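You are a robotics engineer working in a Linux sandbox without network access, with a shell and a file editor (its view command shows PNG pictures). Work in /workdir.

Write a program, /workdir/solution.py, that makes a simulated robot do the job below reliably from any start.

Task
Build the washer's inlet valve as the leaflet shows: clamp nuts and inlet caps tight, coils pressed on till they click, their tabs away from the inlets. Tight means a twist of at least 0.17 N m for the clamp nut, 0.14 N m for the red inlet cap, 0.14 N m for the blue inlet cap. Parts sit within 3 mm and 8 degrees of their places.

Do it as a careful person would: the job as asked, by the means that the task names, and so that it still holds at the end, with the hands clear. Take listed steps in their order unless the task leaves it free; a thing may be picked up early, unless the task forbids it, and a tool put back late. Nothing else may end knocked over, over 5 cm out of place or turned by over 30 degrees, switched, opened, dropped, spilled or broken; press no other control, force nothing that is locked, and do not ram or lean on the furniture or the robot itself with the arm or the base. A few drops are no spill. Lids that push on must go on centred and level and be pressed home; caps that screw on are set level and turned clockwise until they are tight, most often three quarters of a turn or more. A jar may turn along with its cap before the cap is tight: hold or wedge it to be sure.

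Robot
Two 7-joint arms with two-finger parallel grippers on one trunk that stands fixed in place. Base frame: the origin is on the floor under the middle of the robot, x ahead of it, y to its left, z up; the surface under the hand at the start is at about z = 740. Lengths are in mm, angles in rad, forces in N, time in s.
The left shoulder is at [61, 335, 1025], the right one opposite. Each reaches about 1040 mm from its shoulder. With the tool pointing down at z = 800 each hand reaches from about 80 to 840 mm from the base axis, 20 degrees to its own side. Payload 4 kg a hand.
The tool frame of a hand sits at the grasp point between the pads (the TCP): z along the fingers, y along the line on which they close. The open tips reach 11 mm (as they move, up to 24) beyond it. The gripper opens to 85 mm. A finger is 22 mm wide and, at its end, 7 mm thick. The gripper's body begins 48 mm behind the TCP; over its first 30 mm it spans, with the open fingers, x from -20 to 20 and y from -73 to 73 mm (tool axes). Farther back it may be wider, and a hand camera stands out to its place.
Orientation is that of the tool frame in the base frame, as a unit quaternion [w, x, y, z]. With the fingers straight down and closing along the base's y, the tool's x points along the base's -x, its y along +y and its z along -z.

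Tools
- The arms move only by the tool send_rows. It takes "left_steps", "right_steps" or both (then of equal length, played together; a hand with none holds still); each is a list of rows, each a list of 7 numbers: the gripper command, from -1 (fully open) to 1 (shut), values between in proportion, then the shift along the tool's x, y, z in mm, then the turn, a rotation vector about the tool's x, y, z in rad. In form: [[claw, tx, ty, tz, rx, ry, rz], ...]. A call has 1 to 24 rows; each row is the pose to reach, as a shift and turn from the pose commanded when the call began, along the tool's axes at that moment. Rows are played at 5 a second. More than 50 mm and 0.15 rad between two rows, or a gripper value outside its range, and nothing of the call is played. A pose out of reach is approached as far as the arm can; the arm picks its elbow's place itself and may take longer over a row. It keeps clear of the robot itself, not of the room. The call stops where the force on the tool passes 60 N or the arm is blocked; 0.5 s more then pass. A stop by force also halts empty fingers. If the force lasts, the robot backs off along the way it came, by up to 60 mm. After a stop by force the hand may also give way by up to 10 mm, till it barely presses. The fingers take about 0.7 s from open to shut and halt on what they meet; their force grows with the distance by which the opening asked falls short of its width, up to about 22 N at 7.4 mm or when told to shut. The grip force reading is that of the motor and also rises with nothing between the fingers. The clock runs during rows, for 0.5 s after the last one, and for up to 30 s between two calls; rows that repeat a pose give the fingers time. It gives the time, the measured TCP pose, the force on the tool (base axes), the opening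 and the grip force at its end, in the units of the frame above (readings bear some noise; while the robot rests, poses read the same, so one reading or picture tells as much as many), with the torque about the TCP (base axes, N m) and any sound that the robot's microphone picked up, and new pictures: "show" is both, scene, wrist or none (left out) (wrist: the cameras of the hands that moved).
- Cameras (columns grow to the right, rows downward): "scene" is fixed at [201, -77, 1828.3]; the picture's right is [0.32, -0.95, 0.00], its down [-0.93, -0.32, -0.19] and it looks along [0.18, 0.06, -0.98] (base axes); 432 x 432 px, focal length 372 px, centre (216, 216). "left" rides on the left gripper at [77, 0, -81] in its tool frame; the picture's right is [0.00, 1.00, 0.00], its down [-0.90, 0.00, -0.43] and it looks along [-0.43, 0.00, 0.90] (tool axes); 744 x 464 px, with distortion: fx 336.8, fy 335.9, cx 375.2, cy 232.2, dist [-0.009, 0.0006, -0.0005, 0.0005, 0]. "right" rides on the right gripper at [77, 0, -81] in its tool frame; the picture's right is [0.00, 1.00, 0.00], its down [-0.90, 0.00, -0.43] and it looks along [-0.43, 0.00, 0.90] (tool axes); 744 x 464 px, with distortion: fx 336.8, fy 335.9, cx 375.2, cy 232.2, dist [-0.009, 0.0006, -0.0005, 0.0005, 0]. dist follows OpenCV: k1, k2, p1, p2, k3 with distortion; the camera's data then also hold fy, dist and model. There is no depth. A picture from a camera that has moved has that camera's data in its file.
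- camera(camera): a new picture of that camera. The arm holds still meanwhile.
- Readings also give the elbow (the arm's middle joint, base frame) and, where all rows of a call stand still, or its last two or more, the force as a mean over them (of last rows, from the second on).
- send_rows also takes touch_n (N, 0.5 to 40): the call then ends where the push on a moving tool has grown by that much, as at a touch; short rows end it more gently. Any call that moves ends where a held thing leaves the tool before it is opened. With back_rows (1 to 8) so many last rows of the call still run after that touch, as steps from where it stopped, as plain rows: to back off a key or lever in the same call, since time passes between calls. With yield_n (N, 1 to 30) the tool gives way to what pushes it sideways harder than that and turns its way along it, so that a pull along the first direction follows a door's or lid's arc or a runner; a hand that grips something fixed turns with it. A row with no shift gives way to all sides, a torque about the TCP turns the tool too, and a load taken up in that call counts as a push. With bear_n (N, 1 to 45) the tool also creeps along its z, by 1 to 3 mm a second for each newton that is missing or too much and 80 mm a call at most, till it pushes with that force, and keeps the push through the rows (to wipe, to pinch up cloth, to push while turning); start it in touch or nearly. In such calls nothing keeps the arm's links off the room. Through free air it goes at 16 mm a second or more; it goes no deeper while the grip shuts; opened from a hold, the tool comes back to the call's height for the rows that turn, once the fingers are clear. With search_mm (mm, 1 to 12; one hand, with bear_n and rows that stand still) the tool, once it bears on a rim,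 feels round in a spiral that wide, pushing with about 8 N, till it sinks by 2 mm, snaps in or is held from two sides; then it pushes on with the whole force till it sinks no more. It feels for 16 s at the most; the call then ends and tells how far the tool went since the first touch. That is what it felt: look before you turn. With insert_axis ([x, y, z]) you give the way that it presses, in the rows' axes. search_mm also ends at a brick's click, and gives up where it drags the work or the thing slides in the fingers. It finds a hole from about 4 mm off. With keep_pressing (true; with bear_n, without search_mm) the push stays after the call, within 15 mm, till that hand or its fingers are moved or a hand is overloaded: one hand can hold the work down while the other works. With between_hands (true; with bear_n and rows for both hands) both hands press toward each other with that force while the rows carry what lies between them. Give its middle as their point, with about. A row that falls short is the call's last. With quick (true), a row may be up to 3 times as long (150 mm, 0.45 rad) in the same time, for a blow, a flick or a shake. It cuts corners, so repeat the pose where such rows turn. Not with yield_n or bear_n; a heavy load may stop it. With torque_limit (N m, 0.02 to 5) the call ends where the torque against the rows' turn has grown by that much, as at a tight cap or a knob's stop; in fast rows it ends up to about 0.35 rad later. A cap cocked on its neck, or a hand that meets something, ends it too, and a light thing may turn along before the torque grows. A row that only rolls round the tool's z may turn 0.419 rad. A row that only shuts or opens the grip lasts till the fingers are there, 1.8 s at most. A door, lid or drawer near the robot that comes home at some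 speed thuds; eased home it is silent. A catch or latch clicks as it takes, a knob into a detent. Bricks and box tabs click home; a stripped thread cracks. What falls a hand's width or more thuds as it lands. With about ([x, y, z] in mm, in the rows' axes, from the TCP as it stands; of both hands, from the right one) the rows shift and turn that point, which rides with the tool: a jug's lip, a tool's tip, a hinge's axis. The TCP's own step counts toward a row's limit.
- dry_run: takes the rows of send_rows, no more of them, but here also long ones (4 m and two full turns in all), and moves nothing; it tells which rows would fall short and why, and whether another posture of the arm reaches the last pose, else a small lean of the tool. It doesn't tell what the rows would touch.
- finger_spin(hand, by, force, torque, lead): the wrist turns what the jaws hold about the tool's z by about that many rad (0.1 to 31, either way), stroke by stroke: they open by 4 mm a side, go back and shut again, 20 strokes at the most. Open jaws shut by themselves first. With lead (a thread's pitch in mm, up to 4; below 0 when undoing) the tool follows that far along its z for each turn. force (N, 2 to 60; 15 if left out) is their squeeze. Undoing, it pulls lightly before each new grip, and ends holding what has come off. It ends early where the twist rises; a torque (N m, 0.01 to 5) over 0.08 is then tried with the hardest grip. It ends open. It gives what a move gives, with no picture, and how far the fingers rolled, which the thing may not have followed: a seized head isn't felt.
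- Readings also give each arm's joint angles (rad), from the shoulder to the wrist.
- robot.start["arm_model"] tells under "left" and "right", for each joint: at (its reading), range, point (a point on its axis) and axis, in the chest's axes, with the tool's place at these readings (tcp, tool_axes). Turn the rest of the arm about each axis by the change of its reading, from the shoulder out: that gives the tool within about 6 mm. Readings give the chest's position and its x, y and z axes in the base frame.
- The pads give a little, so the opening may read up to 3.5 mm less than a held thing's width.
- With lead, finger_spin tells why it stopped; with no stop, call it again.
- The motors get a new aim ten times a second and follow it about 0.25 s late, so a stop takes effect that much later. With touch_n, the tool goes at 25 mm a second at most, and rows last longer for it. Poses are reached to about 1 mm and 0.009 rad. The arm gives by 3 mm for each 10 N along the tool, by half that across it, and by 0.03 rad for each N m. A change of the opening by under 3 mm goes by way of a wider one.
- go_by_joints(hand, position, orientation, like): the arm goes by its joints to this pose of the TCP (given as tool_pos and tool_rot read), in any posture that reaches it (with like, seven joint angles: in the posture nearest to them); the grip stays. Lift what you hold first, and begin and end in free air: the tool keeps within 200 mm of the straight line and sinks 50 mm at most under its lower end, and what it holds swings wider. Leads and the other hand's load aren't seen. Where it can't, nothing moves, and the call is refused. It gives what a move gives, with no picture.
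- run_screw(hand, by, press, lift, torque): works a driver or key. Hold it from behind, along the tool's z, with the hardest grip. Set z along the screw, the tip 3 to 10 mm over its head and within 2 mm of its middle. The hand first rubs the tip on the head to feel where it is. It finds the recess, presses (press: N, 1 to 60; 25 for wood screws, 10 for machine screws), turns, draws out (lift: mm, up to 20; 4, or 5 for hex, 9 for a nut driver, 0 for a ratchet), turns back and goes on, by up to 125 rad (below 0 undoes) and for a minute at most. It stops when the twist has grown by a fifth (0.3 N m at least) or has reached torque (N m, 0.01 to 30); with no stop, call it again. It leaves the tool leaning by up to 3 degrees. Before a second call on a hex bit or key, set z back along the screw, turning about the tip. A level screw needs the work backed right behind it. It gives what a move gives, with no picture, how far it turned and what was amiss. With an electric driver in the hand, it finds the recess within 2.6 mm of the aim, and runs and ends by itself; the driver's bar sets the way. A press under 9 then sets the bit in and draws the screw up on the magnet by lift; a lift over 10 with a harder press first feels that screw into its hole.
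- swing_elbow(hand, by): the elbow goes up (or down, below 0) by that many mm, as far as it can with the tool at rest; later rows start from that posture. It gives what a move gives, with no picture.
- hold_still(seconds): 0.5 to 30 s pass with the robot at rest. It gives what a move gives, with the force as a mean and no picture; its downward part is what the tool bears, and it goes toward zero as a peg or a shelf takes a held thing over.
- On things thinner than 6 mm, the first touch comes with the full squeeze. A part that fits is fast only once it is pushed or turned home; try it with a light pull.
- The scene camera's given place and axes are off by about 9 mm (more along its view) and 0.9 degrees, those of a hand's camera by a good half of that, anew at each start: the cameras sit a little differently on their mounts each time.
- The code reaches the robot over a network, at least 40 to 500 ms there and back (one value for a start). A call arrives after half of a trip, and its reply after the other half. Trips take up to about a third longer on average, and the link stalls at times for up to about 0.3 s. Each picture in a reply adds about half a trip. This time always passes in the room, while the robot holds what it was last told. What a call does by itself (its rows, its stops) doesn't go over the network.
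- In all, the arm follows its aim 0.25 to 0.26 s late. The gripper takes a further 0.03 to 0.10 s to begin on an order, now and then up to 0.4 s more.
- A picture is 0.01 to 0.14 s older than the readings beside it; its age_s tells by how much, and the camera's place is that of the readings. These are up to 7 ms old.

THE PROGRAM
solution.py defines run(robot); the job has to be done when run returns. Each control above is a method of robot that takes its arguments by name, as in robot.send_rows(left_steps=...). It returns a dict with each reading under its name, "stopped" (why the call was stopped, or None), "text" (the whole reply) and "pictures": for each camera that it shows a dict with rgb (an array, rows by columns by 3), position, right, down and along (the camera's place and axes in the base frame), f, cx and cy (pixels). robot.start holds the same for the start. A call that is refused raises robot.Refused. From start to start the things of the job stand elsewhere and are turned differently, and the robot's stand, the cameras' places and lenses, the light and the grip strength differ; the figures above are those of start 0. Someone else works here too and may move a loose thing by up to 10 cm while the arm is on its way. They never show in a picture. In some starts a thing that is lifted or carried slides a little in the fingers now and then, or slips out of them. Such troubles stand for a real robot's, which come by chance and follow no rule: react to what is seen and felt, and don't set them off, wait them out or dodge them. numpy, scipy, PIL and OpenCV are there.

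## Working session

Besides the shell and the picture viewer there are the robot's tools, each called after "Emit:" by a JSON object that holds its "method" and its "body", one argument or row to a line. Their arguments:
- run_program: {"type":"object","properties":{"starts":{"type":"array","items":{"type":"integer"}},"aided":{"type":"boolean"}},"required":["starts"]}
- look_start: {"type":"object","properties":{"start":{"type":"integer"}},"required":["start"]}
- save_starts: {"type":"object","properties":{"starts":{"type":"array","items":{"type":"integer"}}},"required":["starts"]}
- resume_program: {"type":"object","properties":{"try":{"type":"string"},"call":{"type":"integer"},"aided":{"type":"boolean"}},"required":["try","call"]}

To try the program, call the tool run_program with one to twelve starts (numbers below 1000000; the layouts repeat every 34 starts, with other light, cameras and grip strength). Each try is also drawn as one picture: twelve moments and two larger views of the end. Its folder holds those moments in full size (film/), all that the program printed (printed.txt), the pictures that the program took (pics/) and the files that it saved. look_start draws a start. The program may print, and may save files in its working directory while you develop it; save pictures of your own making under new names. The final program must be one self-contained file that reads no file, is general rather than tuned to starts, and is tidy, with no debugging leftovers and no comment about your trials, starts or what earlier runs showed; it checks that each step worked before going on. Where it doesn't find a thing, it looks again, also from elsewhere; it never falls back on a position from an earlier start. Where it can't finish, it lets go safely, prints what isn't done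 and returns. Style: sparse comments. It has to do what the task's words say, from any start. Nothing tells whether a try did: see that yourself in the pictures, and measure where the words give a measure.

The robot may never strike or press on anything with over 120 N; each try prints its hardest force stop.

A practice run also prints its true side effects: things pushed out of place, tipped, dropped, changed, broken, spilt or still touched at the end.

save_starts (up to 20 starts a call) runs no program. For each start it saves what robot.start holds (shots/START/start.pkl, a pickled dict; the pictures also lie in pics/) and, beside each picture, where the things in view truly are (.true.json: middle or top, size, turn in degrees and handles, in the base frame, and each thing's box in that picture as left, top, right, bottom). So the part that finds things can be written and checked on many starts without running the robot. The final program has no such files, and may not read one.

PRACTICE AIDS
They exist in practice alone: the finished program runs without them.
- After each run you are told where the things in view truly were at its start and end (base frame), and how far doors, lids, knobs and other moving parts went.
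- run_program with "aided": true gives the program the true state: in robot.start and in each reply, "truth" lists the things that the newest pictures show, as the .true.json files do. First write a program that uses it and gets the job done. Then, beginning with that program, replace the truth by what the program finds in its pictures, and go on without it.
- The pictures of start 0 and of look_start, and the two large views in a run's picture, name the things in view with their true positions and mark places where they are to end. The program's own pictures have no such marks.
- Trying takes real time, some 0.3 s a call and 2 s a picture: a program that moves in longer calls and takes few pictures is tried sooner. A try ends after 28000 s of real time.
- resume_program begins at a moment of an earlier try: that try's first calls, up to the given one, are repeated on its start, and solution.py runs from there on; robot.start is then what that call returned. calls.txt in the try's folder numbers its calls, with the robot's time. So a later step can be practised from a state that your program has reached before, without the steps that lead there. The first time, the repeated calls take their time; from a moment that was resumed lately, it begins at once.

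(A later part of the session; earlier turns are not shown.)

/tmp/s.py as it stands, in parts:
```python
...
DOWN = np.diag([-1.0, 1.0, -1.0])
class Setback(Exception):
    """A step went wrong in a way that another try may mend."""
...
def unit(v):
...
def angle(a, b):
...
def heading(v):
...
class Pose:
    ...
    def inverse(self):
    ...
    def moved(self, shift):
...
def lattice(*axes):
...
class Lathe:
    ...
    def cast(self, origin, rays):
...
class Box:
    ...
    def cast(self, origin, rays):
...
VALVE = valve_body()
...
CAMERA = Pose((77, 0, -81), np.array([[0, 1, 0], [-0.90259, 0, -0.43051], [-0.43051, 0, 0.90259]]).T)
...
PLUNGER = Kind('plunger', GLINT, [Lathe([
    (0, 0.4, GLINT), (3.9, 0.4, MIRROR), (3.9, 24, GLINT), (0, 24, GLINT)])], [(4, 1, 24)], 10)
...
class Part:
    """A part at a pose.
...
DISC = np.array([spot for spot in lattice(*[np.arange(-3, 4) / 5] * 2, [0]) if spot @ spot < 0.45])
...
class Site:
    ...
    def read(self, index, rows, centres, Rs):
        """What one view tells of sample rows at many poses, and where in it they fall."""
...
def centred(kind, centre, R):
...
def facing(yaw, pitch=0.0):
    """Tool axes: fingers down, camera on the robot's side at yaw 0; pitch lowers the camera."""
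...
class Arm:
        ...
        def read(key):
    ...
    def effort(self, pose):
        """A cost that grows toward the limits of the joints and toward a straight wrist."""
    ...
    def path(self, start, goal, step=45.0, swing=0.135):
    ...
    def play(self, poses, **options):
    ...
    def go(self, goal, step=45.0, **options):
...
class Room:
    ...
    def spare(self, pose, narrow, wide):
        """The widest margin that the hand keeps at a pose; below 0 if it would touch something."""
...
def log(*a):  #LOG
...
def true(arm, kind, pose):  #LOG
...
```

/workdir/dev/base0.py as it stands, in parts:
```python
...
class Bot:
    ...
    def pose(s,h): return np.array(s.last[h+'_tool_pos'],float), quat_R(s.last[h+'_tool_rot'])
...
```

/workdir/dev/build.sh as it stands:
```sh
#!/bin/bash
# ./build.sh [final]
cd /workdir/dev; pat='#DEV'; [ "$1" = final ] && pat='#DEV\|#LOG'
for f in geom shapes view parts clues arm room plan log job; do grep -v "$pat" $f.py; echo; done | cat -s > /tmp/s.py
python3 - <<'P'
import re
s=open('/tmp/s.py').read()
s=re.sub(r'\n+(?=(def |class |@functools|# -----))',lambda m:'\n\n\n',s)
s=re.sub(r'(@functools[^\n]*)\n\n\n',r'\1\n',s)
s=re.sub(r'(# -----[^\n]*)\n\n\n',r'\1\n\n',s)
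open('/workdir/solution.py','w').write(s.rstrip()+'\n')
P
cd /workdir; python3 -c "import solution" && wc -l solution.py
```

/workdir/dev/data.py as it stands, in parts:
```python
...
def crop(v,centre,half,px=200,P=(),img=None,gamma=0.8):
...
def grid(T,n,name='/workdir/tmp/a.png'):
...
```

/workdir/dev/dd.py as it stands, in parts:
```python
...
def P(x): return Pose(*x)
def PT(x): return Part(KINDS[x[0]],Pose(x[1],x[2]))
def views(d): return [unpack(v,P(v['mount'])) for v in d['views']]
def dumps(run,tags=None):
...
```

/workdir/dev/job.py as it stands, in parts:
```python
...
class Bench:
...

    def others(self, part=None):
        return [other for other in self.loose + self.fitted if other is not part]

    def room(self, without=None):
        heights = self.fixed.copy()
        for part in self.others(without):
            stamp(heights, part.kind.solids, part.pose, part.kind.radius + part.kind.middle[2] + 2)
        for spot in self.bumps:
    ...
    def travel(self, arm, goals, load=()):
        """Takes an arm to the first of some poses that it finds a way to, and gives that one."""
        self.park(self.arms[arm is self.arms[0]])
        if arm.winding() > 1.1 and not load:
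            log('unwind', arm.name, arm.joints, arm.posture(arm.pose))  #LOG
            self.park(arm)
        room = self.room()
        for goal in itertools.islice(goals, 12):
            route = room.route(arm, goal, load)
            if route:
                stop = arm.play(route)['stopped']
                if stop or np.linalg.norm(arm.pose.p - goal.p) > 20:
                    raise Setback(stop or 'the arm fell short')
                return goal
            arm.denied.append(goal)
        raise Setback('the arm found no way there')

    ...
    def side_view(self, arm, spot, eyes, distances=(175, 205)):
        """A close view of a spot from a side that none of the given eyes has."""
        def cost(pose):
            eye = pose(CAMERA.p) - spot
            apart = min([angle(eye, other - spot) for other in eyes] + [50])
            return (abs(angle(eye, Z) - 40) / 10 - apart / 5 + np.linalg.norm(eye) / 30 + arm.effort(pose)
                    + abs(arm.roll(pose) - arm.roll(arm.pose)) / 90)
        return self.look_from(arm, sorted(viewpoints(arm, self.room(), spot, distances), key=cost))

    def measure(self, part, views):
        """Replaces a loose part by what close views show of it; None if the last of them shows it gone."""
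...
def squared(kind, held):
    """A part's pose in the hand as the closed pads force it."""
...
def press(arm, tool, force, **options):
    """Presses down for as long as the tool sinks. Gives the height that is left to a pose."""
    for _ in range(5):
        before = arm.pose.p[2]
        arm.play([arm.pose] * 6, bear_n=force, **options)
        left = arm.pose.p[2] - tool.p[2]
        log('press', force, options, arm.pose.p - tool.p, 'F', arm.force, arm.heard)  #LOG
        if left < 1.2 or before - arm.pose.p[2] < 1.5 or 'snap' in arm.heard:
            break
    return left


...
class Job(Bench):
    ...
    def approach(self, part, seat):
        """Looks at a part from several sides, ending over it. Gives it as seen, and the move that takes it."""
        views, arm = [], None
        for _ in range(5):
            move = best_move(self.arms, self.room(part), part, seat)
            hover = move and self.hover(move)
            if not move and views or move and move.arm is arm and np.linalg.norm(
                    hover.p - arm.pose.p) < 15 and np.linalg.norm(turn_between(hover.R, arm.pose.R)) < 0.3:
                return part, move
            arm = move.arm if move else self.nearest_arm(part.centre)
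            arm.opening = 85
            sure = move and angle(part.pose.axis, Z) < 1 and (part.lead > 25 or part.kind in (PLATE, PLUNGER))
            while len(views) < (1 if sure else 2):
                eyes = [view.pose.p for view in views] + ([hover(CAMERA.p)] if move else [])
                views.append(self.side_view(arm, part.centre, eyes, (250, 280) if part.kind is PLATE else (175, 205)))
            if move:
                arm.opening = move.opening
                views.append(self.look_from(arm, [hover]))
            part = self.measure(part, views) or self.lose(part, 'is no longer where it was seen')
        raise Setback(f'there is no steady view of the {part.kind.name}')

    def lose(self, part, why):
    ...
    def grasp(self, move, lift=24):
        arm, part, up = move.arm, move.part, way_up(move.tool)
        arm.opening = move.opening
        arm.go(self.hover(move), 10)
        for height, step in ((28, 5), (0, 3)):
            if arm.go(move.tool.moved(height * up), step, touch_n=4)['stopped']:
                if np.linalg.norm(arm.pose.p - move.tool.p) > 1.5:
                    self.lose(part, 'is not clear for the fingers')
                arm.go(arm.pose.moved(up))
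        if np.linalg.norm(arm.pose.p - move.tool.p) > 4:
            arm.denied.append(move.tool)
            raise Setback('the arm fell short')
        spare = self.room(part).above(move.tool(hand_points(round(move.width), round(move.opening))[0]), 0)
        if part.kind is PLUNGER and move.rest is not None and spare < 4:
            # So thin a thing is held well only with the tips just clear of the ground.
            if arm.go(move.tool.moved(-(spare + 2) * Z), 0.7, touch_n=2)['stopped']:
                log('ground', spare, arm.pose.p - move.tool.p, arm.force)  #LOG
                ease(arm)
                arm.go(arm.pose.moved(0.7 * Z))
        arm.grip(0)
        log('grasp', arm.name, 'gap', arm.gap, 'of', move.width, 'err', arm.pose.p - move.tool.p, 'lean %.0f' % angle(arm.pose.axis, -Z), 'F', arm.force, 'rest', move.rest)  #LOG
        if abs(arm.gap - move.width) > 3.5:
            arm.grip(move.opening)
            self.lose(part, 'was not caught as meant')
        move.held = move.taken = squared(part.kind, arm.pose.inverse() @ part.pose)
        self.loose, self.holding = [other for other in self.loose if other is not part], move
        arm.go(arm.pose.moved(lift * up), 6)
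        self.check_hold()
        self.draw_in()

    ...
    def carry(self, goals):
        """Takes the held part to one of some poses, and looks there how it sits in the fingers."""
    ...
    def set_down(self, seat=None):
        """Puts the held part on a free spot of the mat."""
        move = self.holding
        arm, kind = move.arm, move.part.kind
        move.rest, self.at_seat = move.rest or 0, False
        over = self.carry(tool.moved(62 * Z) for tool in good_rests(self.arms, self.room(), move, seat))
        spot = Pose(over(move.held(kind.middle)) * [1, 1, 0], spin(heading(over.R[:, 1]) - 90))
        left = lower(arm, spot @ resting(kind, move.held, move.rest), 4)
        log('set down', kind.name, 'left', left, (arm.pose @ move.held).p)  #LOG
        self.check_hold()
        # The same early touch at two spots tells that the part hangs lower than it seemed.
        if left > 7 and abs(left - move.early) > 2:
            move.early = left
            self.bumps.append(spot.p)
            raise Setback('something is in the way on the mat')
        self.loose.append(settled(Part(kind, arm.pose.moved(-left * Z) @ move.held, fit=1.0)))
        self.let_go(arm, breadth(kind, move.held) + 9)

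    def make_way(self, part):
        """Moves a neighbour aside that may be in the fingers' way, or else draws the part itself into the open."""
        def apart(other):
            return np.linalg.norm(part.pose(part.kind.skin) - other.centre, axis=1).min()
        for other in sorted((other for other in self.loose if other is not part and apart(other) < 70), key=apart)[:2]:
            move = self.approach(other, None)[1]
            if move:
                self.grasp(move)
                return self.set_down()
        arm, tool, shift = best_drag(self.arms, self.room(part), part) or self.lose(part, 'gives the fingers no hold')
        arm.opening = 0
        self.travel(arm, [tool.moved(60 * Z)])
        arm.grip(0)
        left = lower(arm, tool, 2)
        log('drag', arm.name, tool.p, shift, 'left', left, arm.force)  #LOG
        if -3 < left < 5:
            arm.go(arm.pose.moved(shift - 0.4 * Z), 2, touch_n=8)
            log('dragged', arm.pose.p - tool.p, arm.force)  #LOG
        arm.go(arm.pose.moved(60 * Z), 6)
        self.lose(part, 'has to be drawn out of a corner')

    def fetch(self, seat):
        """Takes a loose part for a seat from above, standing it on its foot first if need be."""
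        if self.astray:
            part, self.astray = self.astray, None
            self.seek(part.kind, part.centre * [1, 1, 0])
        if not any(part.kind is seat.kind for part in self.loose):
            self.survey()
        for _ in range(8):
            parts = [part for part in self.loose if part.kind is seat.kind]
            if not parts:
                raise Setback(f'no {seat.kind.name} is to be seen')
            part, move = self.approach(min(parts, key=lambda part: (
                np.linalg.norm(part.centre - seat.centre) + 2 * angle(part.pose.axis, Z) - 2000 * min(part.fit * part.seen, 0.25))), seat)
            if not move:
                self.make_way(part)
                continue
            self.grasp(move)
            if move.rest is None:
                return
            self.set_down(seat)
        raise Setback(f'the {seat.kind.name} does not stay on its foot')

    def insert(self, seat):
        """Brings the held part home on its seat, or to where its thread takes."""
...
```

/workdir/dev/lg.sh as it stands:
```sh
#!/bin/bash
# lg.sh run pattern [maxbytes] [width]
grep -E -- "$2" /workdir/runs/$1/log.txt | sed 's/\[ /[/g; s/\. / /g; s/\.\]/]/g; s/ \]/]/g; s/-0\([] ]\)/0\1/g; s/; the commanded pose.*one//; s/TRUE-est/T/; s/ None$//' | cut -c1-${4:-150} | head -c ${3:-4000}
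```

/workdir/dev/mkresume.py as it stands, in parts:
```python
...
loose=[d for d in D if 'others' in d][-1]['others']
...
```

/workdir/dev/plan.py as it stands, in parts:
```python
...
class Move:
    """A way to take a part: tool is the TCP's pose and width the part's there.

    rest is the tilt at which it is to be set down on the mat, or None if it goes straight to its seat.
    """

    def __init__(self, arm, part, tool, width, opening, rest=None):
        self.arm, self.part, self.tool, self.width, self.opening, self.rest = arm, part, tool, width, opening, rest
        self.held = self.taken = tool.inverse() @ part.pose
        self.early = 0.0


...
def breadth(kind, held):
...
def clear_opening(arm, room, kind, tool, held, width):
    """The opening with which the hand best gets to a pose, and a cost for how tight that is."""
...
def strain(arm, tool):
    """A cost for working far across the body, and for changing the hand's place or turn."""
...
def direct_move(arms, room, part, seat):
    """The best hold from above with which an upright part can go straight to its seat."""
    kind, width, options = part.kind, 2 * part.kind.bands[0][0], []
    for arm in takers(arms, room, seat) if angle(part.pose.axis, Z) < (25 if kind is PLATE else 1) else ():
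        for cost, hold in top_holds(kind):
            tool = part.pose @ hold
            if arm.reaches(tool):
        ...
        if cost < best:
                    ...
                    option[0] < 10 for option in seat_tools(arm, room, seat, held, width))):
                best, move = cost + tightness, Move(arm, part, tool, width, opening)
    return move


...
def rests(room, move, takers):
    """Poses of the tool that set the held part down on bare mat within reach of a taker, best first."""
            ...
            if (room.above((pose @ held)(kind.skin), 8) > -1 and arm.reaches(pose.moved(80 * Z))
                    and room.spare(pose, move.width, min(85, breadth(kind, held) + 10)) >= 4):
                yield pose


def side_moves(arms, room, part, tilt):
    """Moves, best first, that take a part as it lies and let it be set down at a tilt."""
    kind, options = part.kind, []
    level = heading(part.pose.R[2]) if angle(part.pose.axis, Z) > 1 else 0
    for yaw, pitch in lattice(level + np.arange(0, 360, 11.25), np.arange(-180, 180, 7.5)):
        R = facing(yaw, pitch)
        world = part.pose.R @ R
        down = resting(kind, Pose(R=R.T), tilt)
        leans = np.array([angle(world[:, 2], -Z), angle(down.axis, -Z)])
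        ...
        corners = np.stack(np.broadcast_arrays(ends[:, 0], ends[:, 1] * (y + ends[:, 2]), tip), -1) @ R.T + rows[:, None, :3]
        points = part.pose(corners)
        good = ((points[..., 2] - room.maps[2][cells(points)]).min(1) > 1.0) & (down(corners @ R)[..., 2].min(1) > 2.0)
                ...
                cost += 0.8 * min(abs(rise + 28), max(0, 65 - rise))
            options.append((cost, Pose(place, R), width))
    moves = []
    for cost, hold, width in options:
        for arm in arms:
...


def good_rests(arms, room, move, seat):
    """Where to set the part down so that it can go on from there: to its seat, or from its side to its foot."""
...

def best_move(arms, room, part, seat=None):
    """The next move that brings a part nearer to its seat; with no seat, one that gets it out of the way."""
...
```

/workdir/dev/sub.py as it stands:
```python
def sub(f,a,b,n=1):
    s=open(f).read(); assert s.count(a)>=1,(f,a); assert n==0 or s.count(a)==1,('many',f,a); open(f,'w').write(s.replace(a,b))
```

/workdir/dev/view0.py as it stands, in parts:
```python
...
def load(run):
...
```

Emit:
{"method": "resume_program", "body": {
  "try": "022_start30",
  "call": 323,
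  "aided": true
}}

```text
start 30: the program ran to its end; ended at 1445 s after 459 calls; force stops 0; side effects: none; picture: runs/023_start30/film.png
truly, at the start (base frame, mm): rubber diaphragm middle [704.0, 297.0, 746.0], turned -12.0 degrees; steel plunger middle [628.0, 317.0, 764.0], turned 126.0 degrees; plunger guide middle [658.0, 72.0, 762.0], turned -114.0 degrees; rubber diaphragm middle [651.0, 409.0, 746.0], turned 66.0 degrees; steel plunger middle [323.0, 234.0, 752.0], turned -89.0 degrees; plunger guide middle [427.0, 348.0, 774.0], turned -51.0 degrees; rubber diaphragm middle [364.0, 416.0, 746.0], turned 89.0 degrees; steel plunger middle [670.0, 30.0, 752.0], turned 118.0 degrees; plunger guide middle [453.0, 172.0, 774.0], turned 44.0 degrees; retainer plate middle [342.0, -11.0, 758.0], turned -80.0 degrees; filter screen middle [438.0, -241.0, 764.0], turned -109.0 degrees; filter screen middle [441.0, -133.0, 764.0], turned 47.0 degrees; red solenoid coil middle [516.0, -242.0, 765.0], turned -160.0 degrees; green solenoid coil middle [549.0, -366.0, 753.0], turned 14.0 degrees; blue solenoid coil middle [650.0, 147.0, 753.0], turned 85.0 degrees; clamp nut middle [425.0, 57.0, 762.0], turned -112.0 degrees
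truly, at the end (base frame, mm): rubber diaphragm middle [560.0, 58.0, 798.0], turned 48.0 degrees; rubber diaphragm middle [560.0, 10.0, 798.0], turned 76.0 degrees; steel plunger middle [521.0, 24.0, 770.0], turned 75.0 degrees; plunger guide middle [427.0, 348.0, 774.0], turned -51.0 degrees; rubber diaphragm middle [560.0, -37.0, 798.0], turned 88.0 degrees; steel plunger middle [560.0, 58.0, 810.0], turned 134.0 degrees; plunger guide middle [453.0, 172.0, 774.0], turned 44.0 degrees; retainer plate middle [342.0, -11.0, 758.0], turned -80.0 degrees; filter screen middle [438.0, -241.0, 764.0], turned -109.0 degrees; filter screen middle [441.0, -133.0, 764.0], turned 47.0 degrees; red solenoid coil middle [516.0, -242.0, 765.0], turned -160.0 degrees; green solenoid coil middle [549.0, -366.0, 753.0], turned 14.0 degrees; clamp nut middle [425.0, 57.0, 762.0], turned -112.0 degrees; red inlet cap middle [321.0, -202.0, 762.0], turned 53.0 degrees; clamp nut middle [335.0, -351.0, 750.0], turned -159.0 degrees; blue inlet cap middle [430.0, 6.0, 768.0], turned 64.0 degrees
```

```bash
cd /workdir/dev && ./lg.sh 023_start30 . 6000 170
```

```text
10 612 seek plunger [-9.6 22.3 17.7] tilt 90 sc 82 fit 0.29 seen 0.60 lead 3
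86 709 survey 27 15 of 15 MB 304
93 752 measure plunger [-9.5 21.4 16.6] tilt 92 sc 95 fit 0.24 seen 0.82 lead 4 last 0.18 shift [0.4 -0.3 -1.1] T [-1.4 -0.5 1] tilt 90
104 776 drag left [-10 13.9 46] [-13 -22.5 0] left -1.04 [-0.3 -0.2 0.4]
105 780 dragged [-13 -21.4 -1.5] [0.4 0 -0.4]
106 783 SETBACK the plunger has to be drawn out of a corner
117 800 seek plunger [-10 20.7 17.7] tilt 90 sc 89 fit 0.35 seen 0.54 lead 2
196 911 survey 27 15 of 15 MB 311
203 954 measure plunger [-9.5 20.1 17.2] tilt 85 sc 109 fit 0.26 seen 0.89 lead 1 last 0.17 shift [0.7 -0.5 -0.5] T [-1.4 -0.3 0.4] tilt 90
214 978 drag left [-10 13.9 46] [-13 -22.5 0] left -0.74 [0 -0.1 0]
215 982 dragged [-14.3 -22.3 -1.1] [-0.1 -1.2 -0.1]
216 984 SETBACK the plunger has to be drawn out of a corner
227 1002 seek plunger [-10.1 20.7 17.7] tilt 90 sc 90 fit 0.34 seen 0.56 lead 0
316 1133 survey 27 15 of 15 MB 311
323 1176 measure plunger [-11.7 19.9 18] tilt 90 sc 101 fit 0.23 seen 0.93 lead 0 last 0.16 shift [-1.4 -1 0.3] T [0.8 -0.1 -0.4] tilt 90
334 1196 drag left [-5 16 46] [-6.7 -25.1 0] left -0.84 [-0.5 -0.2 0.4]
335 1200 dragged [-7.3 -25 -0.9] [0.2 0 0.7]
336 1204 SETBACK the plunger has to be drawn out of a corner
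346 1222 seek plunger [63.9 18.8 -2] tilt 39 sc 30 fit 0.19 seen 0.36 lead 3
435 1358 survey 27 15 of 15 MB 324
442 1403 measure plunger [-9.6 20.1 16.5] tilt 84 sc 91 fit 0.22 seen 0.87 lead 1 last 0.17 shift [0.4 -0.4 -1.2] T [-1.2 -0.3 1.1] tilt 90
453 1427 drag left [-10 13.9 46] [-13 -22.5 0] left -0.74 [-0.3 1.4 0]
454 1431 dragged [-12.7 -22 -1.8] [0 0.1 -0.6]
455 1434 SETBACK the plunger has to be drawn out of a corner
```

```bash
cd /workdir/dev && cat > /tmp/e5.py <<'EOF'
import sys; sys.path.insert(0,'/workdir/dev')
from sub import sub
sub('job.py', '''            arm.go(arm.pose.moved(shift - 0.4 * Z), 2, touch_n=8)
            log('dragged', arm.pose.p - tool.p, arm.force)  #LOG
        arm.go(arm.pose.moved(60 * Z), 6)
        self.lose(part, 'has to be drawn out of a corner')
''', '''            arm.play([arm.pose] * 4 + arm.path(arm.pose, arm.pose.moved(shift), 2), bear_n=5, yield_n=10)
            log('dragged', arm.pose.p - tool.p, arm.force)  #LOG
        arm.go(arm.pose.moved(60 * Z), 6)
        if not -3 < left < 5:
            self.lose(part, 'is not where it was seen')
        self.loose[self.loose.index(part)] = Part(part.kind, part.pose.moved(shift / 2), fit=1.0)
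''')
EOF
python3 /tmp/e5.py && ./build.sh && python3 mkresume.py 022_start30 323 "job.loose.append(Part(PLUNGER, centred(PLUNGER, np.array([-10, 21.5, 17.7]), along_axis(spin(166)[:, 0], Z)), fit=1))
    for k in range(3):
        try:
            job.recover(); job.fit(seat); log('DONE'); break
        except Setback as t: log('SETBACK', t)"
```

```text
2071 solution.py
```

Emit:
{"method": "resume_program", "body": {
  "try": "022_start30",
  "call": 323,
  "aided": true
}}

```text
start 30: the program ran to its end; ended at 742 s after 66 calls; force stops 0; side effects: none; picture: runs/024_start30/film.png
truly, at the start (base frame, mm): rubber diaphragm middle [704.0, 297.0, 746.0], turned -12.0 degrees; steel plunger middle [628.0, 317.0, 764.0], turned 126.0 degrees; plunger guide middle [658.0, 72.0, 762.0], turned -114.0 degrees; rubber diaphragm middle [651.0, 409.0, 746.0], turned 66.0 degrees; steel plunger middle [323.0, 234.0, 752.0], turned -89.0 degrees; plunger guide middle [427.0, 348.0, 774.0], turned -51.0 degrees; rubber diaphragm middle [364.0, 416.0, 746.0], turned 89.0 degrees; steel plunger middle [670.0, 30.0, 752.0], turned 118.0 degrees; plunger guide middle [453.0, 172.0, 774.0], turned 44.0 degrees; retainer plate middle [342.0, -11.0, 758.0], turned -80.0 degrees; filter screen middle [438.0, -241.0, 764.0], turned -109.0 degrees; filter screen middle [441.0, -133.0, 764.0], turned 47.0 degrees; red solenoid coil middle [516.0, -242.0, 765.0], turned -160.0 degrees; green solenoid coil middle [549.0, -366.0, 753.0], turned 14.0 degrees; blue solenoid coil middle [650.0, 147.0, 753.0], turned 85.0 degrees; clamp nut middle [425.0, 57.0, 762.0], turned -112.0 degrees
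truly, at the end (base frame, mm): rubber diaphragm middle [560.0, 58.0, 798.0], turned 48.0 degrees; steel plunger middle [608.0, 236.0, 756.0], turned 178.0 degrees; plunger guide middle [658.0, 72.0, 762.0], turned -114.0 degrees; rubber diaphragm middle [560.0, 10.0, 798.0], turned 76.0 degrees; steel plunger middle [516.0, 16.0, 770.0], turned -109.0 degrees; plunger guide middle [427.0, 348.0, 774.0], turned -51.0 degrees; rubber diaphragm middle [560.0, -37.0, 798.0], turned 88.0 degrees; steel plunger middle [560.0, 58.0, 810.0], turned 134.0 degrees; plunger guide middle [453.0, 172.0, 774.0], turned 44.0 degrees; retainer plate middle [342.0, -11.0, 758.0], turned -80.0 degrees; filter screen middle [438.0, -241.0, 764.0], turned -109.0 degrees; filter screen middle [441.0, -133.0, 764.0], turned 47.0 degrees; red solenoid coil middle [516.0, -242.0, 765.0], turned -160.0 degrees; green solenoid coil middle [549.0, -366.0, 753.0], turned 14.0 degrees; blue solenoid coil middle [650.0, 147.0, 753.0], turned 85.0 degrees; clamp nut middle [425.0, 57.0, 762.0], turned -112.0 degrees
```

```bash
cd /workdir/dev && ./lg.sh 024_start30 . 6000 170
```

```text
6 606 measure plunger [-10.1 21.3 16.6] tilt 91 sc 171 fit 0.46 seen 0.78 lead 1 last 0.47 shift [-0.1 -0.2 -1.1] T [-0.8 -0.4 1] tilt 90
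17 627 drag left [-5.9 13 46] [-6.7 -25.1 0] left -0.83 [1 -0.3 0.3]
18 632 dragged [-5.2 -23.2 -8.6] [0.7 3.8 6.3]
29 656 measure plunger [-12.3 14.7 17.5] tilt 89 sc 186 fit 0.44 seen 0.87 lead 0 last 0.29 shift [1.1 6 -0.2] T [0.4 -0.9 0.1] tilt 90
38 674 drag left [-5 16 46] [-13 -22.5 0] left -0.84 [-0.4 0.9 0.9]
39 678 dragged [-11.9 -23 -3.2] [1.1 -0.3 2.3]
50 702 measure plunger [-20.1 6.7 17.4] tilt 88 sc 190 fit 0.44 seen 0.90 lead 1 last 0.32 shift [-1.3 3.2 -0.3] T [1.2 -0.9 0.2] tilt 90
54 714 ground 2.15 [0.7 -0.1 -2.9] [0.4 -0.4 1.1]
56 716 grasp left gap 7.80 of 8.00 err [0.6 0 -1.9] lean 7 F [-0.1 -0.2 0.5] rest 90
57 718 SETBACK the arm found no way there
58 721 SETBACK the arm found no way there
59 723 SETBACK the arm found no way there
```

```bash
cd /workdir/dev && cat > /tmp/e6.py <<'EOF'
import sys; sys.path.insert(0,'/workdir/dev')
from sub import sub
sub('plan.py', "room.spare(pose, move.width, min(85, breadth(kind, held) + 10)) >= 4):", "room.spare(pose.moved(3 * Z), move.width, min(85, breadth(kind, held) + 10)) >= 4):")
sub('job.py', '''        over = self.carry(tool.moved(62 * Z) for tool in good_rests(self.arms, self.room(), move, seat))
''', '''        room = self.room()
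        tools = itertools.chain(itertools.islice(good_rests(self.arms, room, move, seat), 8), rests(room, move, self.arms))
        over = self.carry(tool.moved(62 * Z) for tool in tools)
''')
EOF
python3 /tmp/e6.py && ./build.sh && python3 mkresume.py 022_start30 323 "job.loose.append(Part(PLUNGER, centred(PLUNGER, np.array([-10, 21.5, 17.7]), along_axis(spin(166)[:, 0], Z)), fit=1))
    for k in range(3):
        try:
            job.recover(); job.fit(seat); log('DONE'); break
        except Setback as t: log('SETBACK', t)"
```

```text
2073 solution.py
```

Emit:
{"method": "resume_program", "body": {
  "try": "022_start30",
  "call": 323,
  "aided": true
}}

```text
start 30: the program ran to its end; ended at 1013 s after 199 calls; force stops 0; side effects: none; picture: runs/025_start30/film.png
truly, at the start (base frame, mm): rubber diaphragm middle [704.0, 297.0, 746.0], turned -12.0 degrees; steel plunger middle [628.0, 317.0, 764.0], turned 126.0 degrees; plunger guide middle [658.0, 72.0, 762.0], turned -114.0 degrees; rubber diaphragm middle [651.0, 409.0, 746.0], turned 66.0 degrees; steel plunger middle [323.0, 234.0, 752.0], turned -89.0 degrees; plunger guide middle [427.0, 348.0, 774.0], turned -51.0 degrees; rubber diaphragm middle [364.0, 416.0, 746.0], turned 89.0 degrees; steel plunger middle [670.0, 30.0, 752.0], turned 118.0 degrees; plunger guide middle [453.0, 172.0, 774.0], turned 44.0 degrees; retainer plate middle [342.0, -11.0, 758.0], turned -80.0 degrees; filter screen middle [438.0, -241.0, 764.0], turned -109.0 degrees; filter screen middle [441.0, -133.0, 764.0], turned 47.0 degrees; red solenoid coil middle [516.0, -242.0, 765.0], turned -160.0 degrees; green solenoid coil middle [549.0, -366.0, 753.0], turned 14.0 degrees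; blue solenoid coil middle [650.0, 147.0, 753.0], turned 85.0 degrees; clamp nut middle [425.0, 57.0, 762.0], turned -112.0 degrees
truly, at the end (base frame, mm): rubber diaphragm middle [560.0, 58.0, 798.0], turned 48.0 degrees; steel plunger middle [608.0, 236.0, 756.0], turned 178.0 degrees; plunger guide middle [658.0, 72.0, 762.0], turned -114.0 degrees; rubber diaphragm middle [560.0, 10.0, 798.0], turned 75.0 degrees; steel plunger middle [561.0, 10.0, 810.0], turned 75.0 degrees; plunger guide middle [427.0, 348.0, 774.0], turned -51.0 degrees; rubber diaphragm middle [560.0, -37.0, 798.0], turned 88.0 degrees; steel plunger middle [560.0, 58.0, 810.0], turned 134.0 degrees; plunger guide middle [453.0, 172.0, 774.0], turned 44.0 degrees; retainer plate middle [342.0, -11.0, 758.0], turned -80.0 degrees; filter screen middle [438.0, -241.0, 764.0], turned -109.0 degrees; filter screen middle [441.0, -133.0, 764.0], turned 47.0 degrees; red solenoid coil middle [516.0, -242.0, 765.0], turned -160.0 degrees; green solenoid coil middle [549.0, -366.0, 753.0], turned 14.0 degrees; blue solenoid coil middle [650.0, 147.0, 753.0], turned 85.0 degrees; clamp nut middle [425.0, 57.0, 762.0], turned -112.0 degrees
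```

```bash
cd /workdir/dev && ./lg.sh 025_start30 . 6000 170 | tail -n +7; ./build.sh && python3 mkresume.py 022_start18 251 "job.loose.append(Part(PLUNGER, centred(PLUNGER, np.array([5, 63.5, 17.7]), along_axis(spin(86)[:, 0], Z)), fit=1))
    for k in range(4):
        try:
            job.recover(); job.fit(seat); log('DONE'); break
        except Setback as t: log('SETBACK', t)"
```

```text
52 702 measure plunger [-15 11.4 17.4] tilt 91 sc 195 fit 0.45 seen 0.91 lead 1 last 0.31 shift [0.9 2.7 -0.3] T [0.1 -0.6 0.1] tilt 90
56 714 ground 2.15 [-0.2 -0.2 -2.6] [-0.4 0.6 0.7]
58 716 grasp left gap 8.00 of 8.00 err [0.2 -0.3 -1.6] lean 8 F [0.3 -0.3 -0.4] rest 90
62 723 surprise plunger 0.70 [0 0 0.4] [0 7.9 0]
67 731 held plunger share 0.71 shift [0 0 0.2] [0 7.2 0] gap 8.00 T [12.8 -6.4 -7.8] tilt 90
75 744 set down plunger left 0.77 [18.5 170.4 4.7]
87 772 measure plunger [24.1 180.4 3.4] tilt 89 sc 227 fit 0.48 seen 1.00 lead 1 last 0.49 shift [-0.4 -0.3 -0.5] T [0.1 0.4 0.1] tilt 90
90 776 measure plunger [24.7 180.8 3.1] tilt 90 sc 210 fit 0.46 seen 1.00 lead 2 last 0.44 shift [0.5 0.3 -0.8] T [-0.5 0 0.5] tilt 90
94 789 measure plunger [24.3 180.4 3.3] tilt 89 sc 214 fit 0.47 seen 1.00 lead 0 last 0.46 shift [-0.3 -0.4 -0.6] T [-0.1 0.4 0.3] tilt 90
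98 800 measure plunger [24.5 180.4 3] tilt 91 sc 206 fit 0.46 seen 1.00 lead 1 last 0.43 shift [0.1 0 -0.9] T [-0.3 0.4 0.6] tilt 90
102 813 measure plunger [24.5 180.5 3] tilt 90 sc 207 fit 0.47 seen 1.00 lead 3 last 0.47 shift [0 0 -0.9] T [-0.3 0.3 0.6] tilt 90
102 813 SETBACK there is no steady view of the plunger
113 839 measure plunger [23.8 180.7 1.4] tilt 91 sc 199 fit 0.42 seen 1.00 lead 0 last 0.47 shift [-0.7 0.2 -2.5] T [0.4 0.2 2.2] tilt 90
117 852 ground 2.40 [-0.3 0.1 -3.5] [-0.3 0.2 -0.2]
119 855 grasp left gap 8.10 of 8.00 err [0.9 -0.1 -2.5] lean 0 F [-0.2 -1 0] rest 90
124 865 held plunger share 0.78 shift [0 0 0.3] [0 7.2 0] gap 7.40 T [-1 -0.1 -0.1] tilt 90
132 880 set down plunger left 1.41 [18.6 170.2 5.3]
144 907 measure plunger [24.3 180.4 3.2] tilt 92 sc 227 fit 0.48 seen 1.00 lead 0 last 0.49 shift [-0.3 -0.2 -0.7] T [-0.1 -0.5 0.4] tilt 90
147 911 measure plunger [24.3 179.8 3] tilt 90 sc 210 fit 0.47 seen 1.00 lead 1 last 0.41 shift [0 -0.6 -0.9] T [-0.1 0 0.5] tilt 90
151 922 ground 1.43 [-0.2 0.2 -2.5] [0.9 0.8 -0.4]
153 925 grasp left gap 8.10 of 8.00 err [-0.2 0.2 -1.1] lean 45 F [0.3 -1.6 1.3] rest 0
158 935 held plunger share 0.94 shift [0.2 0 0] [0 0 0] gap 8.10 T [0.4 0.3 -0.2] tilt 180
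166 950 set down plunger left 0.11 [24.5 180.5 -0.2]
174 966 measure plunger [23.8 179.9 11.3] tilt 179 sc 164 fit 0.43 seen 1.00 lead 1 last 0.39 shift [-0.7 -0.6 -0.3] T [0.4 -0.1 0.2] tilt 180
178 975 grasp left gap 7.80 of 8 err [-0.4 0.5 0.6] lean 0 F [0.3 0.4 -0.3] rest
182 982 held plunger share 0.66 shift [-0.4 0 0] [0 0 0] gap 7.80 T [0.3 -0.6 0.2] tilt 180
190 994 touch plunger [0.5 -0.5 -0.3] entry 5.90 F [-0.2 -0.7 1.2]
191 997 press 5 {} [0.4 -0.3 -0.4] F [-0.5 -1.2 4.7]
196 1004 verify plunger share 0.84 [0.5 -0.5 0] T [1 -0.2 0] tilt 180
196 1004 DONE
2073 solution.py
```

Emit:
{"method": "resume_program", "body": {
  "try": "022_start18",
  "call": 251,
  "aided": true
}}

```text
start 18: the program ran to its end; ended at 1091 s after 363 calls; force stops 0; side effects: none; picture: runs/026_start18/film.png
truly, at the start (base frame, mm): rubber diaphragm middle [479.0, 319.0, 758.0], turned 178.0 degrees; steel plunger middle [398.0, 104.0, 764.0], turned -20.0 degrees; plunger guide middle [305.0, 356.0, 774.0], turned -130.0 degrees; rubber diaphragm middle [503.0, 196.0, 758.0], turned 174.0 degrees; steel plunger middle [271.0, 310.0, 744.0], turned -90.0 degrees; plunger guide middle [557.0, 383.0, 762.0], turned -178.0 degrees; rubber diaphragm middle [315.0, 193.0, 758.0], turned -11.0 degrees; steel plunger middle [361.0, 395.0, 752.0], turned -79.0 degrees; plunger guide middle [427.0, 393.0, 762.0], turned -153.0 degrees; retainer plate middle [335.0, 46.0, 758.0], turned 101.0 degrees; filter screen middle [320.0, -284.0, 764.0], turned 79.0 degrees; filter screen middle [378.0, -177.0, 764.0], turned -69.0 degrees; red solenoid coil middle [607.0, -112.0, 753.0], turned 150.0 degrees; green solenoid coil middle [582.0, -372.0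, 753.0], turned 99.0 degrees; blue solenoid coil middle [545.0, -254.0, 765.0], turned -87.0 degrees; clamp nut middle [273.0, -239.0, 750.0], turned 21.0 degrees
truly, at the end (base frame, mm): rubber diaphragm middle [511.0, -38.0, 798.0], turned 162.0 degrees; steel plunger middle [472.0, 84.0, 770.0], turned 18.0 degrees; plunger guide middle [305.0, 356.0, 774.0], turned -130.0 degrees; rubber diaphragm middle [510.0, 59.0, 798.0], turned -93.0 degrees; plunger guide middle [557.0, 383.0, 762.0], turned -178.0 degrees; rubber diaphragm middle [510.0, 10.0, 798.0], turned -12.0 degrees; steel plunger middle [508.0, 60.0, 811.0], turned 32.0 degrees; plunger guide middle [427.0, 393.0, 762.0], turned -153.0 degrees; retainer plate middle [335.0, 46.0, 758.0], turned 101.0 degrees; filter screen middle [320.0, -284.0, 764.0], turned 79.0 degrees; filter screen middle [378.0, -177.0, 764.0], turned -69.0 degrees; green solenoid coil middle [582.0, -372.0, 753.0], turned 99.0 degrees; blue solenoid coil middle [545.0, -254.0, 765.0], turned -87.0 degrees; clamp nut middle [273.0, -239.0, 750.0], turned 21.0 degrees; red inlet cap middle [321.0, -181.0, 768.0], turned 90.0 degrees; clamp nut middle [419.0, -303.0, 762.0], turned -112.0 degrees
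```

```bash
cd /workdir/dev && ./lg.sh 026_start18 . 6000 170
```

```text
6 437 measure plunger [9.3 62.9 20.9] tilt 76 sc 66 fit 0.41 seen 0.35 lead 3 last 0.41 shift [4.3 -0.6 3.2] T [-4.3 1.1 -3.2] tilt 90
6 437 SETBACK the plunger gives the fingers no hold
16 457 seek plunger [12.2 122.6 10.2] tilt 73 sc 59 fit 0.19 seen 0.67 lead 13
93 544 survey 27 16 of 16 MB 305
99 583 measure plunger [5.8 63.4 17] tilt 86 sc 61 fit 0.34 seen 0.39 lead 1 last 0.34 shift [-0.8 0.7 -0.7] T [-0.8 0.6 0.6] tilt 90
109 602 measure plunger [5.4 123.7 12.4] tilt 108 sc 38 fit 0.12 seen 0.66 lead 2 last -0.01 shift [-11.1 0.5 -0.2] T [-0.5 -59.8 5.3] tilt 90
109 602 SETBACK the plunger is no longer where it was seen
120 622 seek plunger [62.5 -32.3 0.5] tilt 52 sc 45 fit 0.13 seen 0.71 lead 4
197 716 survey 27 16 of 16 MB 321
203 756 measure plunger [5.1 64.8 18] tilt 73 sc 70 fit 0.36 seen 0.44 lead 2 last 0.36 shift [-0.5 2.1 0.3] T [-0.1 -0.8 -0.3] tilt 90
214 776 drag left [3.8 75 45.5] [-18.4 18.4 0] left 1.25 [0.1 -0.6 0.9]
215 780 dragged [-14.6 16.4 -6.4] [1.9 -1.9 5.2]
223 794 measure plunger [-4.3 67.5 17.2] tilt 88 sc 152 fit 0.41 seen 0.77 lead 3 last 0.40 shift [-0.2 -6.4 -0.5] T [0.3 1.4 0.5] tilt 90
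234 816 drag left [-4 68 46] [-13 22.5 0] left 1.56 [-0.8 -0.3 0]
235 820 dragged [-13.4 23.4 -1.4] [-1 0.8 3.6]
243 834 measure plunger [-9.9 83.5 17.6] tilt 104 sc 153 fit 0.42 seen 0.80 lead 3 last 0.43 shift [0.9 4.6 -0.1] T [-0.1 -0.5 0] tilt 90
254 854 drag left [-17 76 46] [-18.4 18.4 0] left -0.54 [-0.5 -0.2 0.3]
255 858 dragged [-19.5 17.7 -3] [-0.2 -1 0.4]
266 881 measure plunger [-19.7 90.3 18.4] tilt 85 sc 166 fit 0.53 seen 0.66 lead 1 last 0.53 shift [-0.6 -2.4 0.7] T [0.7 0.7 -0.7] tilt 90
270 893 ground 2.22 [0 0.4 -3.2] [0 0.6 0.1]
272 895 grasp left gap 7.90 of 8.00 err [-0.1 0.5 -2.1] lean 15 F [1.2 0.4 -0.4] rest 90
277 906 held plunger share 0.67 shift [-1.6 0 0] [0 0 0] gap 7.90 T [0.2 1 -0.6] tilt 90
285 919 set down plunger left 0.23 [18.1 168 4.1]
297 944 measure plunger [24.4 178.6 3.8] tilt 89 sc 248 fit 0.52 seen 1.00 lead 2 last 0.57 shift [0.3 0.3 -0.1] T [0.5 0.3 -0.2] tilt 90
301 954 measure plunger [24.8 179.1 3.5] tilt 87 sc 247 fit 0.52 seen 1.00 lead 0 last 0.54 shift [0.4 0.5 -0.4] T [0.2 -0.1 0.2] tilt 90
305 964 ground 1.07 [1 0 -1.8] [0.2 0 0.6]
307 967 grasp left gap 8.20 of 8.00 err [0.9 -0.1 -0.3] lean 60 F [-0.6 -0.1 0.4] rest 0
312 976 held plunger share 0.72 shift [-0.1 0 0] [0 0 0] gap 8.20 T [-0.2 0.3 -0.2] tilt 2
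320 990 set down plunger left 0.96 [25.7 180.2 0.6]
329 1003 measure plunger [26.3 180.3 10.7] tilt 2 sc 167 fit 0.43 seen 1.00 lead 1 last 0.37 shift [0.6 0.1 -0.9] T [-0.3 -0.3 0.9] tilt 0
333 1012 grasp left gap 7.80 of 8 err [0.1 0.2 0.5] lean 0 F [-0.2 0.9 0.3] rest
337 1019 held plunger share 0.66 shift [0.7 0 0] [0 0 0] gap 7.80 T [0.3 0.4 0.8] tilt 0
341 1024 touch plunger [0.7 -0.5 11.6] entry 5.90 F [0.3 -0.1 2.4]
342 1026 press 5 {} [1.7 0.1 9.9] F [2.1 1.9 4]
343 1028 press 5 {} [2.2 0.2 9] F [1.9 2.1 4.7]
344 1044 ! send_rows stopped in row 6 (left hand): it sank and bears again, or is held from two sides
344 1044 press 6 {'search_mm': 2.5} [-2.8 3.3 2.7] F [0.2 -0.3 1.3]
345 1062 press 6 {'search_mm': 2.5} [-4.4 4.5 -1.7] F [-4.4 -1.7 6.9]
349 1068 verify plunger share 0.65 [0.2 0.4 0] T [-2.1 2 1.1] tilt 18
360 1084 feel plunger -0.34
361 1086 DONE
```

```bash
cd /workdir/dev && cat > tq.py <<'EOF'
from dd import *
T=[]
for run,call in (('025_start30',174),('026_start18',329),('025_start30',144),('026_start18',301)):
    for d in dumps(run,['measure']):
        if d['call']==call:
            p=PT(d['found']); V=views(d)
            for v in (V[0],V[-1]): T.append(crop(v,p.centre,18,280,()))
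for run,call in (('025_start30',182),('026_start18',337),('025_start30',124),('025_start30',158)):
    for d in dumps(run,['held']):
        if d['call']==call:
            v=views(d)[0]; T.append(crop(v,(v.tool@P(d['held']))(PLUNGER.middle),18,280,()))
grid(T,4)
EOF
python3 tq.py; python3 - <<'EOF'
import json
for t in json.load(open('/workdir/shots/0/pics/000_left.true.json'))['things'][:4]: print(t)
EOF
ls /workdir/tmp | head -50
```

```text
{'name': 'rubber diaphragm', 'centre': [456.0, 376.0, 746.0], 'size': [24.0, 24.0, 12.0], 'yaw': -55.0, 'tilt': 0, 'foot_top_z': [740.0, 752.0], 'box': [572, 143, 599, 166]}
{'name': 'steel plunger', 'centre': [447.0, 326.0, 752.0], 'size': [8.0, 8.0, 25.0], 'yaw': 0.0, 'tilt': 0, 'foot_top_z': [740.0, 765.0], 'box': [538, 142, 554, 153]}
{'name': 'plunger guide', 'centre': [448.0, 281.0, 774.0], 'size': [33.0, 33.0, 44.0], 'yaw': -110.0, 'tilt': 0, 'foot_top_z': [752.0, 796.0], 'box': [491, 133, 527, 165]}
{'name': 'steel plunger', 'centre': [441.0, 90.0, 764.0], 'size': [8.0, 8.0, 25.0], 'yaw': -115.0, 'tilt': 0, 'foot_top_z': [752.0, 777.0], 'box': [329, 139, 339, 151]}
a.png
a.py
b.png
dry.npy
found1.pkl
found11.pkl
found16.pkl
found17.pkl
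found19.pkl
found2.pkl
found21.pkl
found25.pkl
found28.pkl
found33.pkl
found4.pkl
found6.pkl
found7.pkl
found8.pkl
p0.png
p1.png
scenes0.png
scenes1.png
scenes2.png
st1.pkl
st11.pkl
st16.pkl
st17.pkl
st19.pkl
st2.pkl
st21.pkl
st25.pkl
st28.pkl
st33.pkl
st4.pkl
st6.pkl
st7.pkl
st8.pkl
tab.py
tones.npy
```

View /workdir/tmp/a.png

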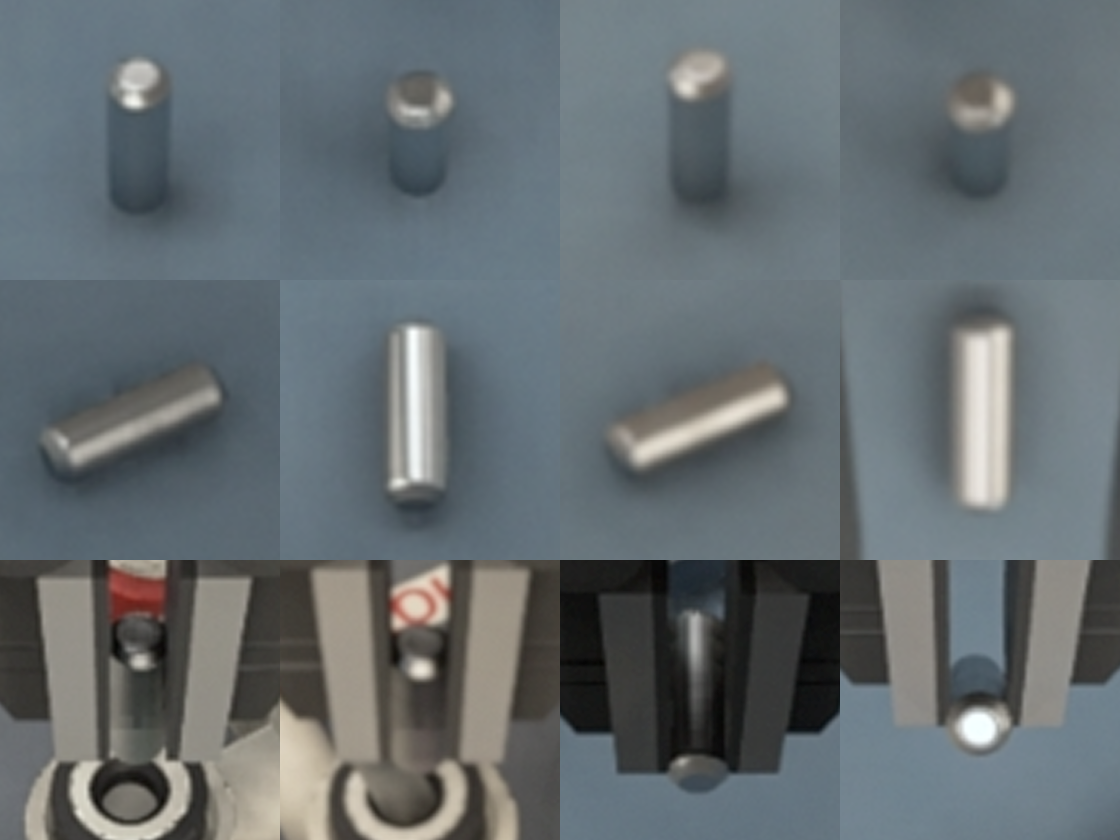

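```bash
cd /workdir/dev && cat > /tmp/e7.py <<'EOF'
import sys; sys.path.insert(0,'/workdir/dev')
from sub import sub
sub('plan.py', '''    """A way to take a part: tool is the TCP's pose and width the part's there.
''', '''    """A way to take a part: tool is the TCP's pose, held the part's pose in the hand, and width the part's there.
''')
sub('plan.py', "    def __init__(self, arm, part, tool, width, opening, rest=None):", "    def __init__(self, arm, part, tool, held, width, opening, rest=None):")
sub('plan.py', "        self.held = self.taken = tool.inverse() @ part.pose\n        self.early = 0.0\n", "        self.held, self.taken, self.early = held, held, 0.0\n")
sub('plan.py', "Move(arm, part, tool, width, opening)", "Move(arm, part, tool, held, width, opening)")
sub('plan.py', '''    kind, options = part.kind, []
    level = heading(part.pose.R[2]) if angle(part.pose.axis, Z) > 1 else 0
    for yaw, pitch in lattice(level + np.arange(0, 360, 11.25), np.arange(-180, 180, 7.5)):
        R = facing(yaw, pitch)
        world = part.pose.R @ R
''', '''    kind, moves = part.kind, []
    ends = [part.pose] + [centred(kind, part.centre, part.pose.R @ DOWN)] * (kind is PLUNGER and not tilt)
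    for pose in ends:
        for (cost, hold, width), arm in itertools.product(side_holds(room, kind, pose, tilt), arms):
            tool = pose @ hold
            opening, tightness = clear_opening(arm, room, kind, tool, hold.inverse(), width)
            if opening:
                moves.append((cost + tightness + strain(arm, tool) + arm.effort(tool),
                              Move(arm, part, tool, hold.inverse(), width, opening, tilt)))
    return [move for _, move in sorted(moves, key=lambda option: option[0])]
@@
    level = heading(pose.R[2]) if angle(pose.axis, Z) > 1 else 0
    for yaw, pitch in lattice(level + np.arange(0, 360, 11.25), np.arange(-180, 180, 7.5)):
        R = facing(yaw, pitch)
        world = pose.R @ R
''')
s=open('plan.py').read()
a=s.index('def side_moves'); b=s.index('@@\n'); c=s.index('    moves = []\n    for cost, hold, width in options:'); d=s.index('def good_rests')
head=s[a:b]; body=s[b+3:c].replace('points = part.pose(corners)','points = pose(corners)').replace('options.append((cost, Pose(place, R), width))','yield cost, Pose(place, R), width')
s=s[:a]+'def side_holds(room, kind, pose, tilt):\n    """(cost, pose of the tool in the part\'s frame, width) for each hold that keeps off the ground now and at this tilt."""\n'+body+'\n\n'+head+'\n\n'+s[d:]
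open('plan.py','w').write(s)
sub('job.py', "squared(part.kind, arm.pose.inverse() @ part.pose)", "squared(part.kind, arm.pose.inverse() @ move.tool @ move.held)")
sub('job.py', "        for _ in range(5):\n            move = best_move(self.arms, self.room(part), part, seat)", "        for count in itertools.count():\n            move = best_move(self.arms, self.room(part), part, seat)")
sub('job.py', '''            part = self.measure(part, views) or self.lose(part, 'is no longer where it was seen')
        raise Setback(f'there is no steady view of the {part.kind.name}')
''', '''            if count == 3:
                return part, move
            part = self.measure(part, views) or self.lose(part, 'is no longer where it was seen')
''')
sub('job.py', '''    def others(self, part=None):
        return [other for other in self.loose + self.fitted if other is not part]

    def room(self, without=None):
        heights = self.fixed.copy()
        for part in self.others(without):
''', '''    def others(self, *parts):
        return [other for other in self.loose + self.fitted if other not in parts]

    def room(self, *without):
        heights = self.fixed.copy()
        for part in self.others(*without):
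''')
sub('job.py', '''    def make_way(self, part):''', '''    def make_way(self, part, seat):''')
sub('job.py', "self.make_way(part)", "self.make_way(part, seat)")
sub('job.py', '''        for other in sorted((other for other in self.loose if other is not part and apart(other) < 70), key=apart)[:2]:
''', '''        near = sorted((other for other in self.loose if other is not part and apart(other) < 90), key=apart)
        for other in near[:2] if near and best_move(self.arms, self.room(part, *near), part, seat) else ():
''')
sub('job.py', '''        """A close view of a spot from a side that none of the given eyes has."""
        def cost(pose):
            eye = pose(CAMERA.p) - spot
            apart = min([angle(eye, other - spot) for other in eyes] + [50])
            return (abs(angle(eye, Z) - 40) / 10 - apart / 5 + np.linalg.norm(eye) / 30 + arm.effort(pose)
''', '''        """A close view of a spot, past the valve's towers, from a side that none of the given eyes has."""
        def cost(pose):
            eye = pose(CAMERA.p) - spot
            apart = min([angle(eye, other - spot) for other in eyes] + [50])
            clear = np.isin(cast(VALVE, spot + eye, unit(12 * DISC - eye))[1], (-1, SLATE)).mean()
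            return (abs(angle(eye, Z) - 40) / 10 - apart / 5 - 12 * clear + np.linalg.norm(eye) / 30 + arm.effort(pose)
''')
EOF
python3 /tmp/e7.py && ./build.sh && sed -n '/^def side_holds/,/^def good_rests/p' plan.py
```

```text
2079 solution.py
def side_holds(room, kind, pose, tilt):
    """(cost, pose of the tool in the part's frame, width) for each hold that keeps off the ground now and at this tilt."""
    level = heading(pose.R[2]) if angle(pose.axis, Z) > 1 else 0
    for yaw, pitch in lattice(level + np.arange(0, 360, 11.25), np.arange(-180, 180, 7.5)):
        R = facing(yaw, pitch)
        world = pose.R @ R
        down = resting(kind, Pose(R=R.T), tilt)
        leans = np.array([angle(world[:, 2], -Z), angle(down.axis, -Z)])
        if leans.max() > MOST_LEAN or abs(world[2, 1]) > 0.6:
            continue
        rows = pad_places(kind, R)
        y, tip = rows[:, 3:4] / 2, tip_reach(rows[:, 3:4])
        ends = lattice((-11, 0, 11), (-1, 1), (0, 7, 14))
        corners = np.stack(np.broadcast_arrays(ends[:, 0], ends[:, 1] * (y + ends[:, 2]), tip), -1) @ R.T + rows[:, None, :3]
        points = pose(corners)
        good = ((points[..., 2] - room.maps[2][cells(points)]).min(1) > 1.0) & (down(corners @ R)[..., 2].min(1) > 2.0)
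        if good.any():
            *place, width, cost = rows[good][rows[good, 4].argmin()]
            cost += ((leans / 35) ** 2).sum() + 8 * abs(world[2, 1])
            if tilt and kind in COILS:  # A tab that lies sideways is in the way of the next hold.
                rise = 90 - angle(down.R @ R[0], Z)
                cost += 0.8 * min(abs(rise + 28), max(0, 65 - rise))
            yield cost, Pose(place, R), width


def side_moves(arms, room, part, tilt):
    """Moves, best first, that take a part as it lies and let it be set down at a tilt."""
    kind, moves = part.kind, []
    ends = [part.pose] + [centred(kind, part.centre, part.pose.R @ DOWN)] * (kind is PLUNGER and not tilt)
    for pose in ends:
        for (cost, hold, width), arm in itertools.product(side_holds(room, kind, pose, tilt), arms):
            tool = pose @ hold
            opening, tightness = clear_opening(arm, room, kind, tool, hold.inverse(), width)
            if opening:
                moves.append((cost + tightness + strain(arm, tool) + arm.effort(tool),
                              Move(arm, part, tool, hold.inverse(), width, opening, tilt)))
    return [move for _, move in sorted(moves, key=lambda option: option[0])]


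def good_rests(arms, room, move, seat):
```

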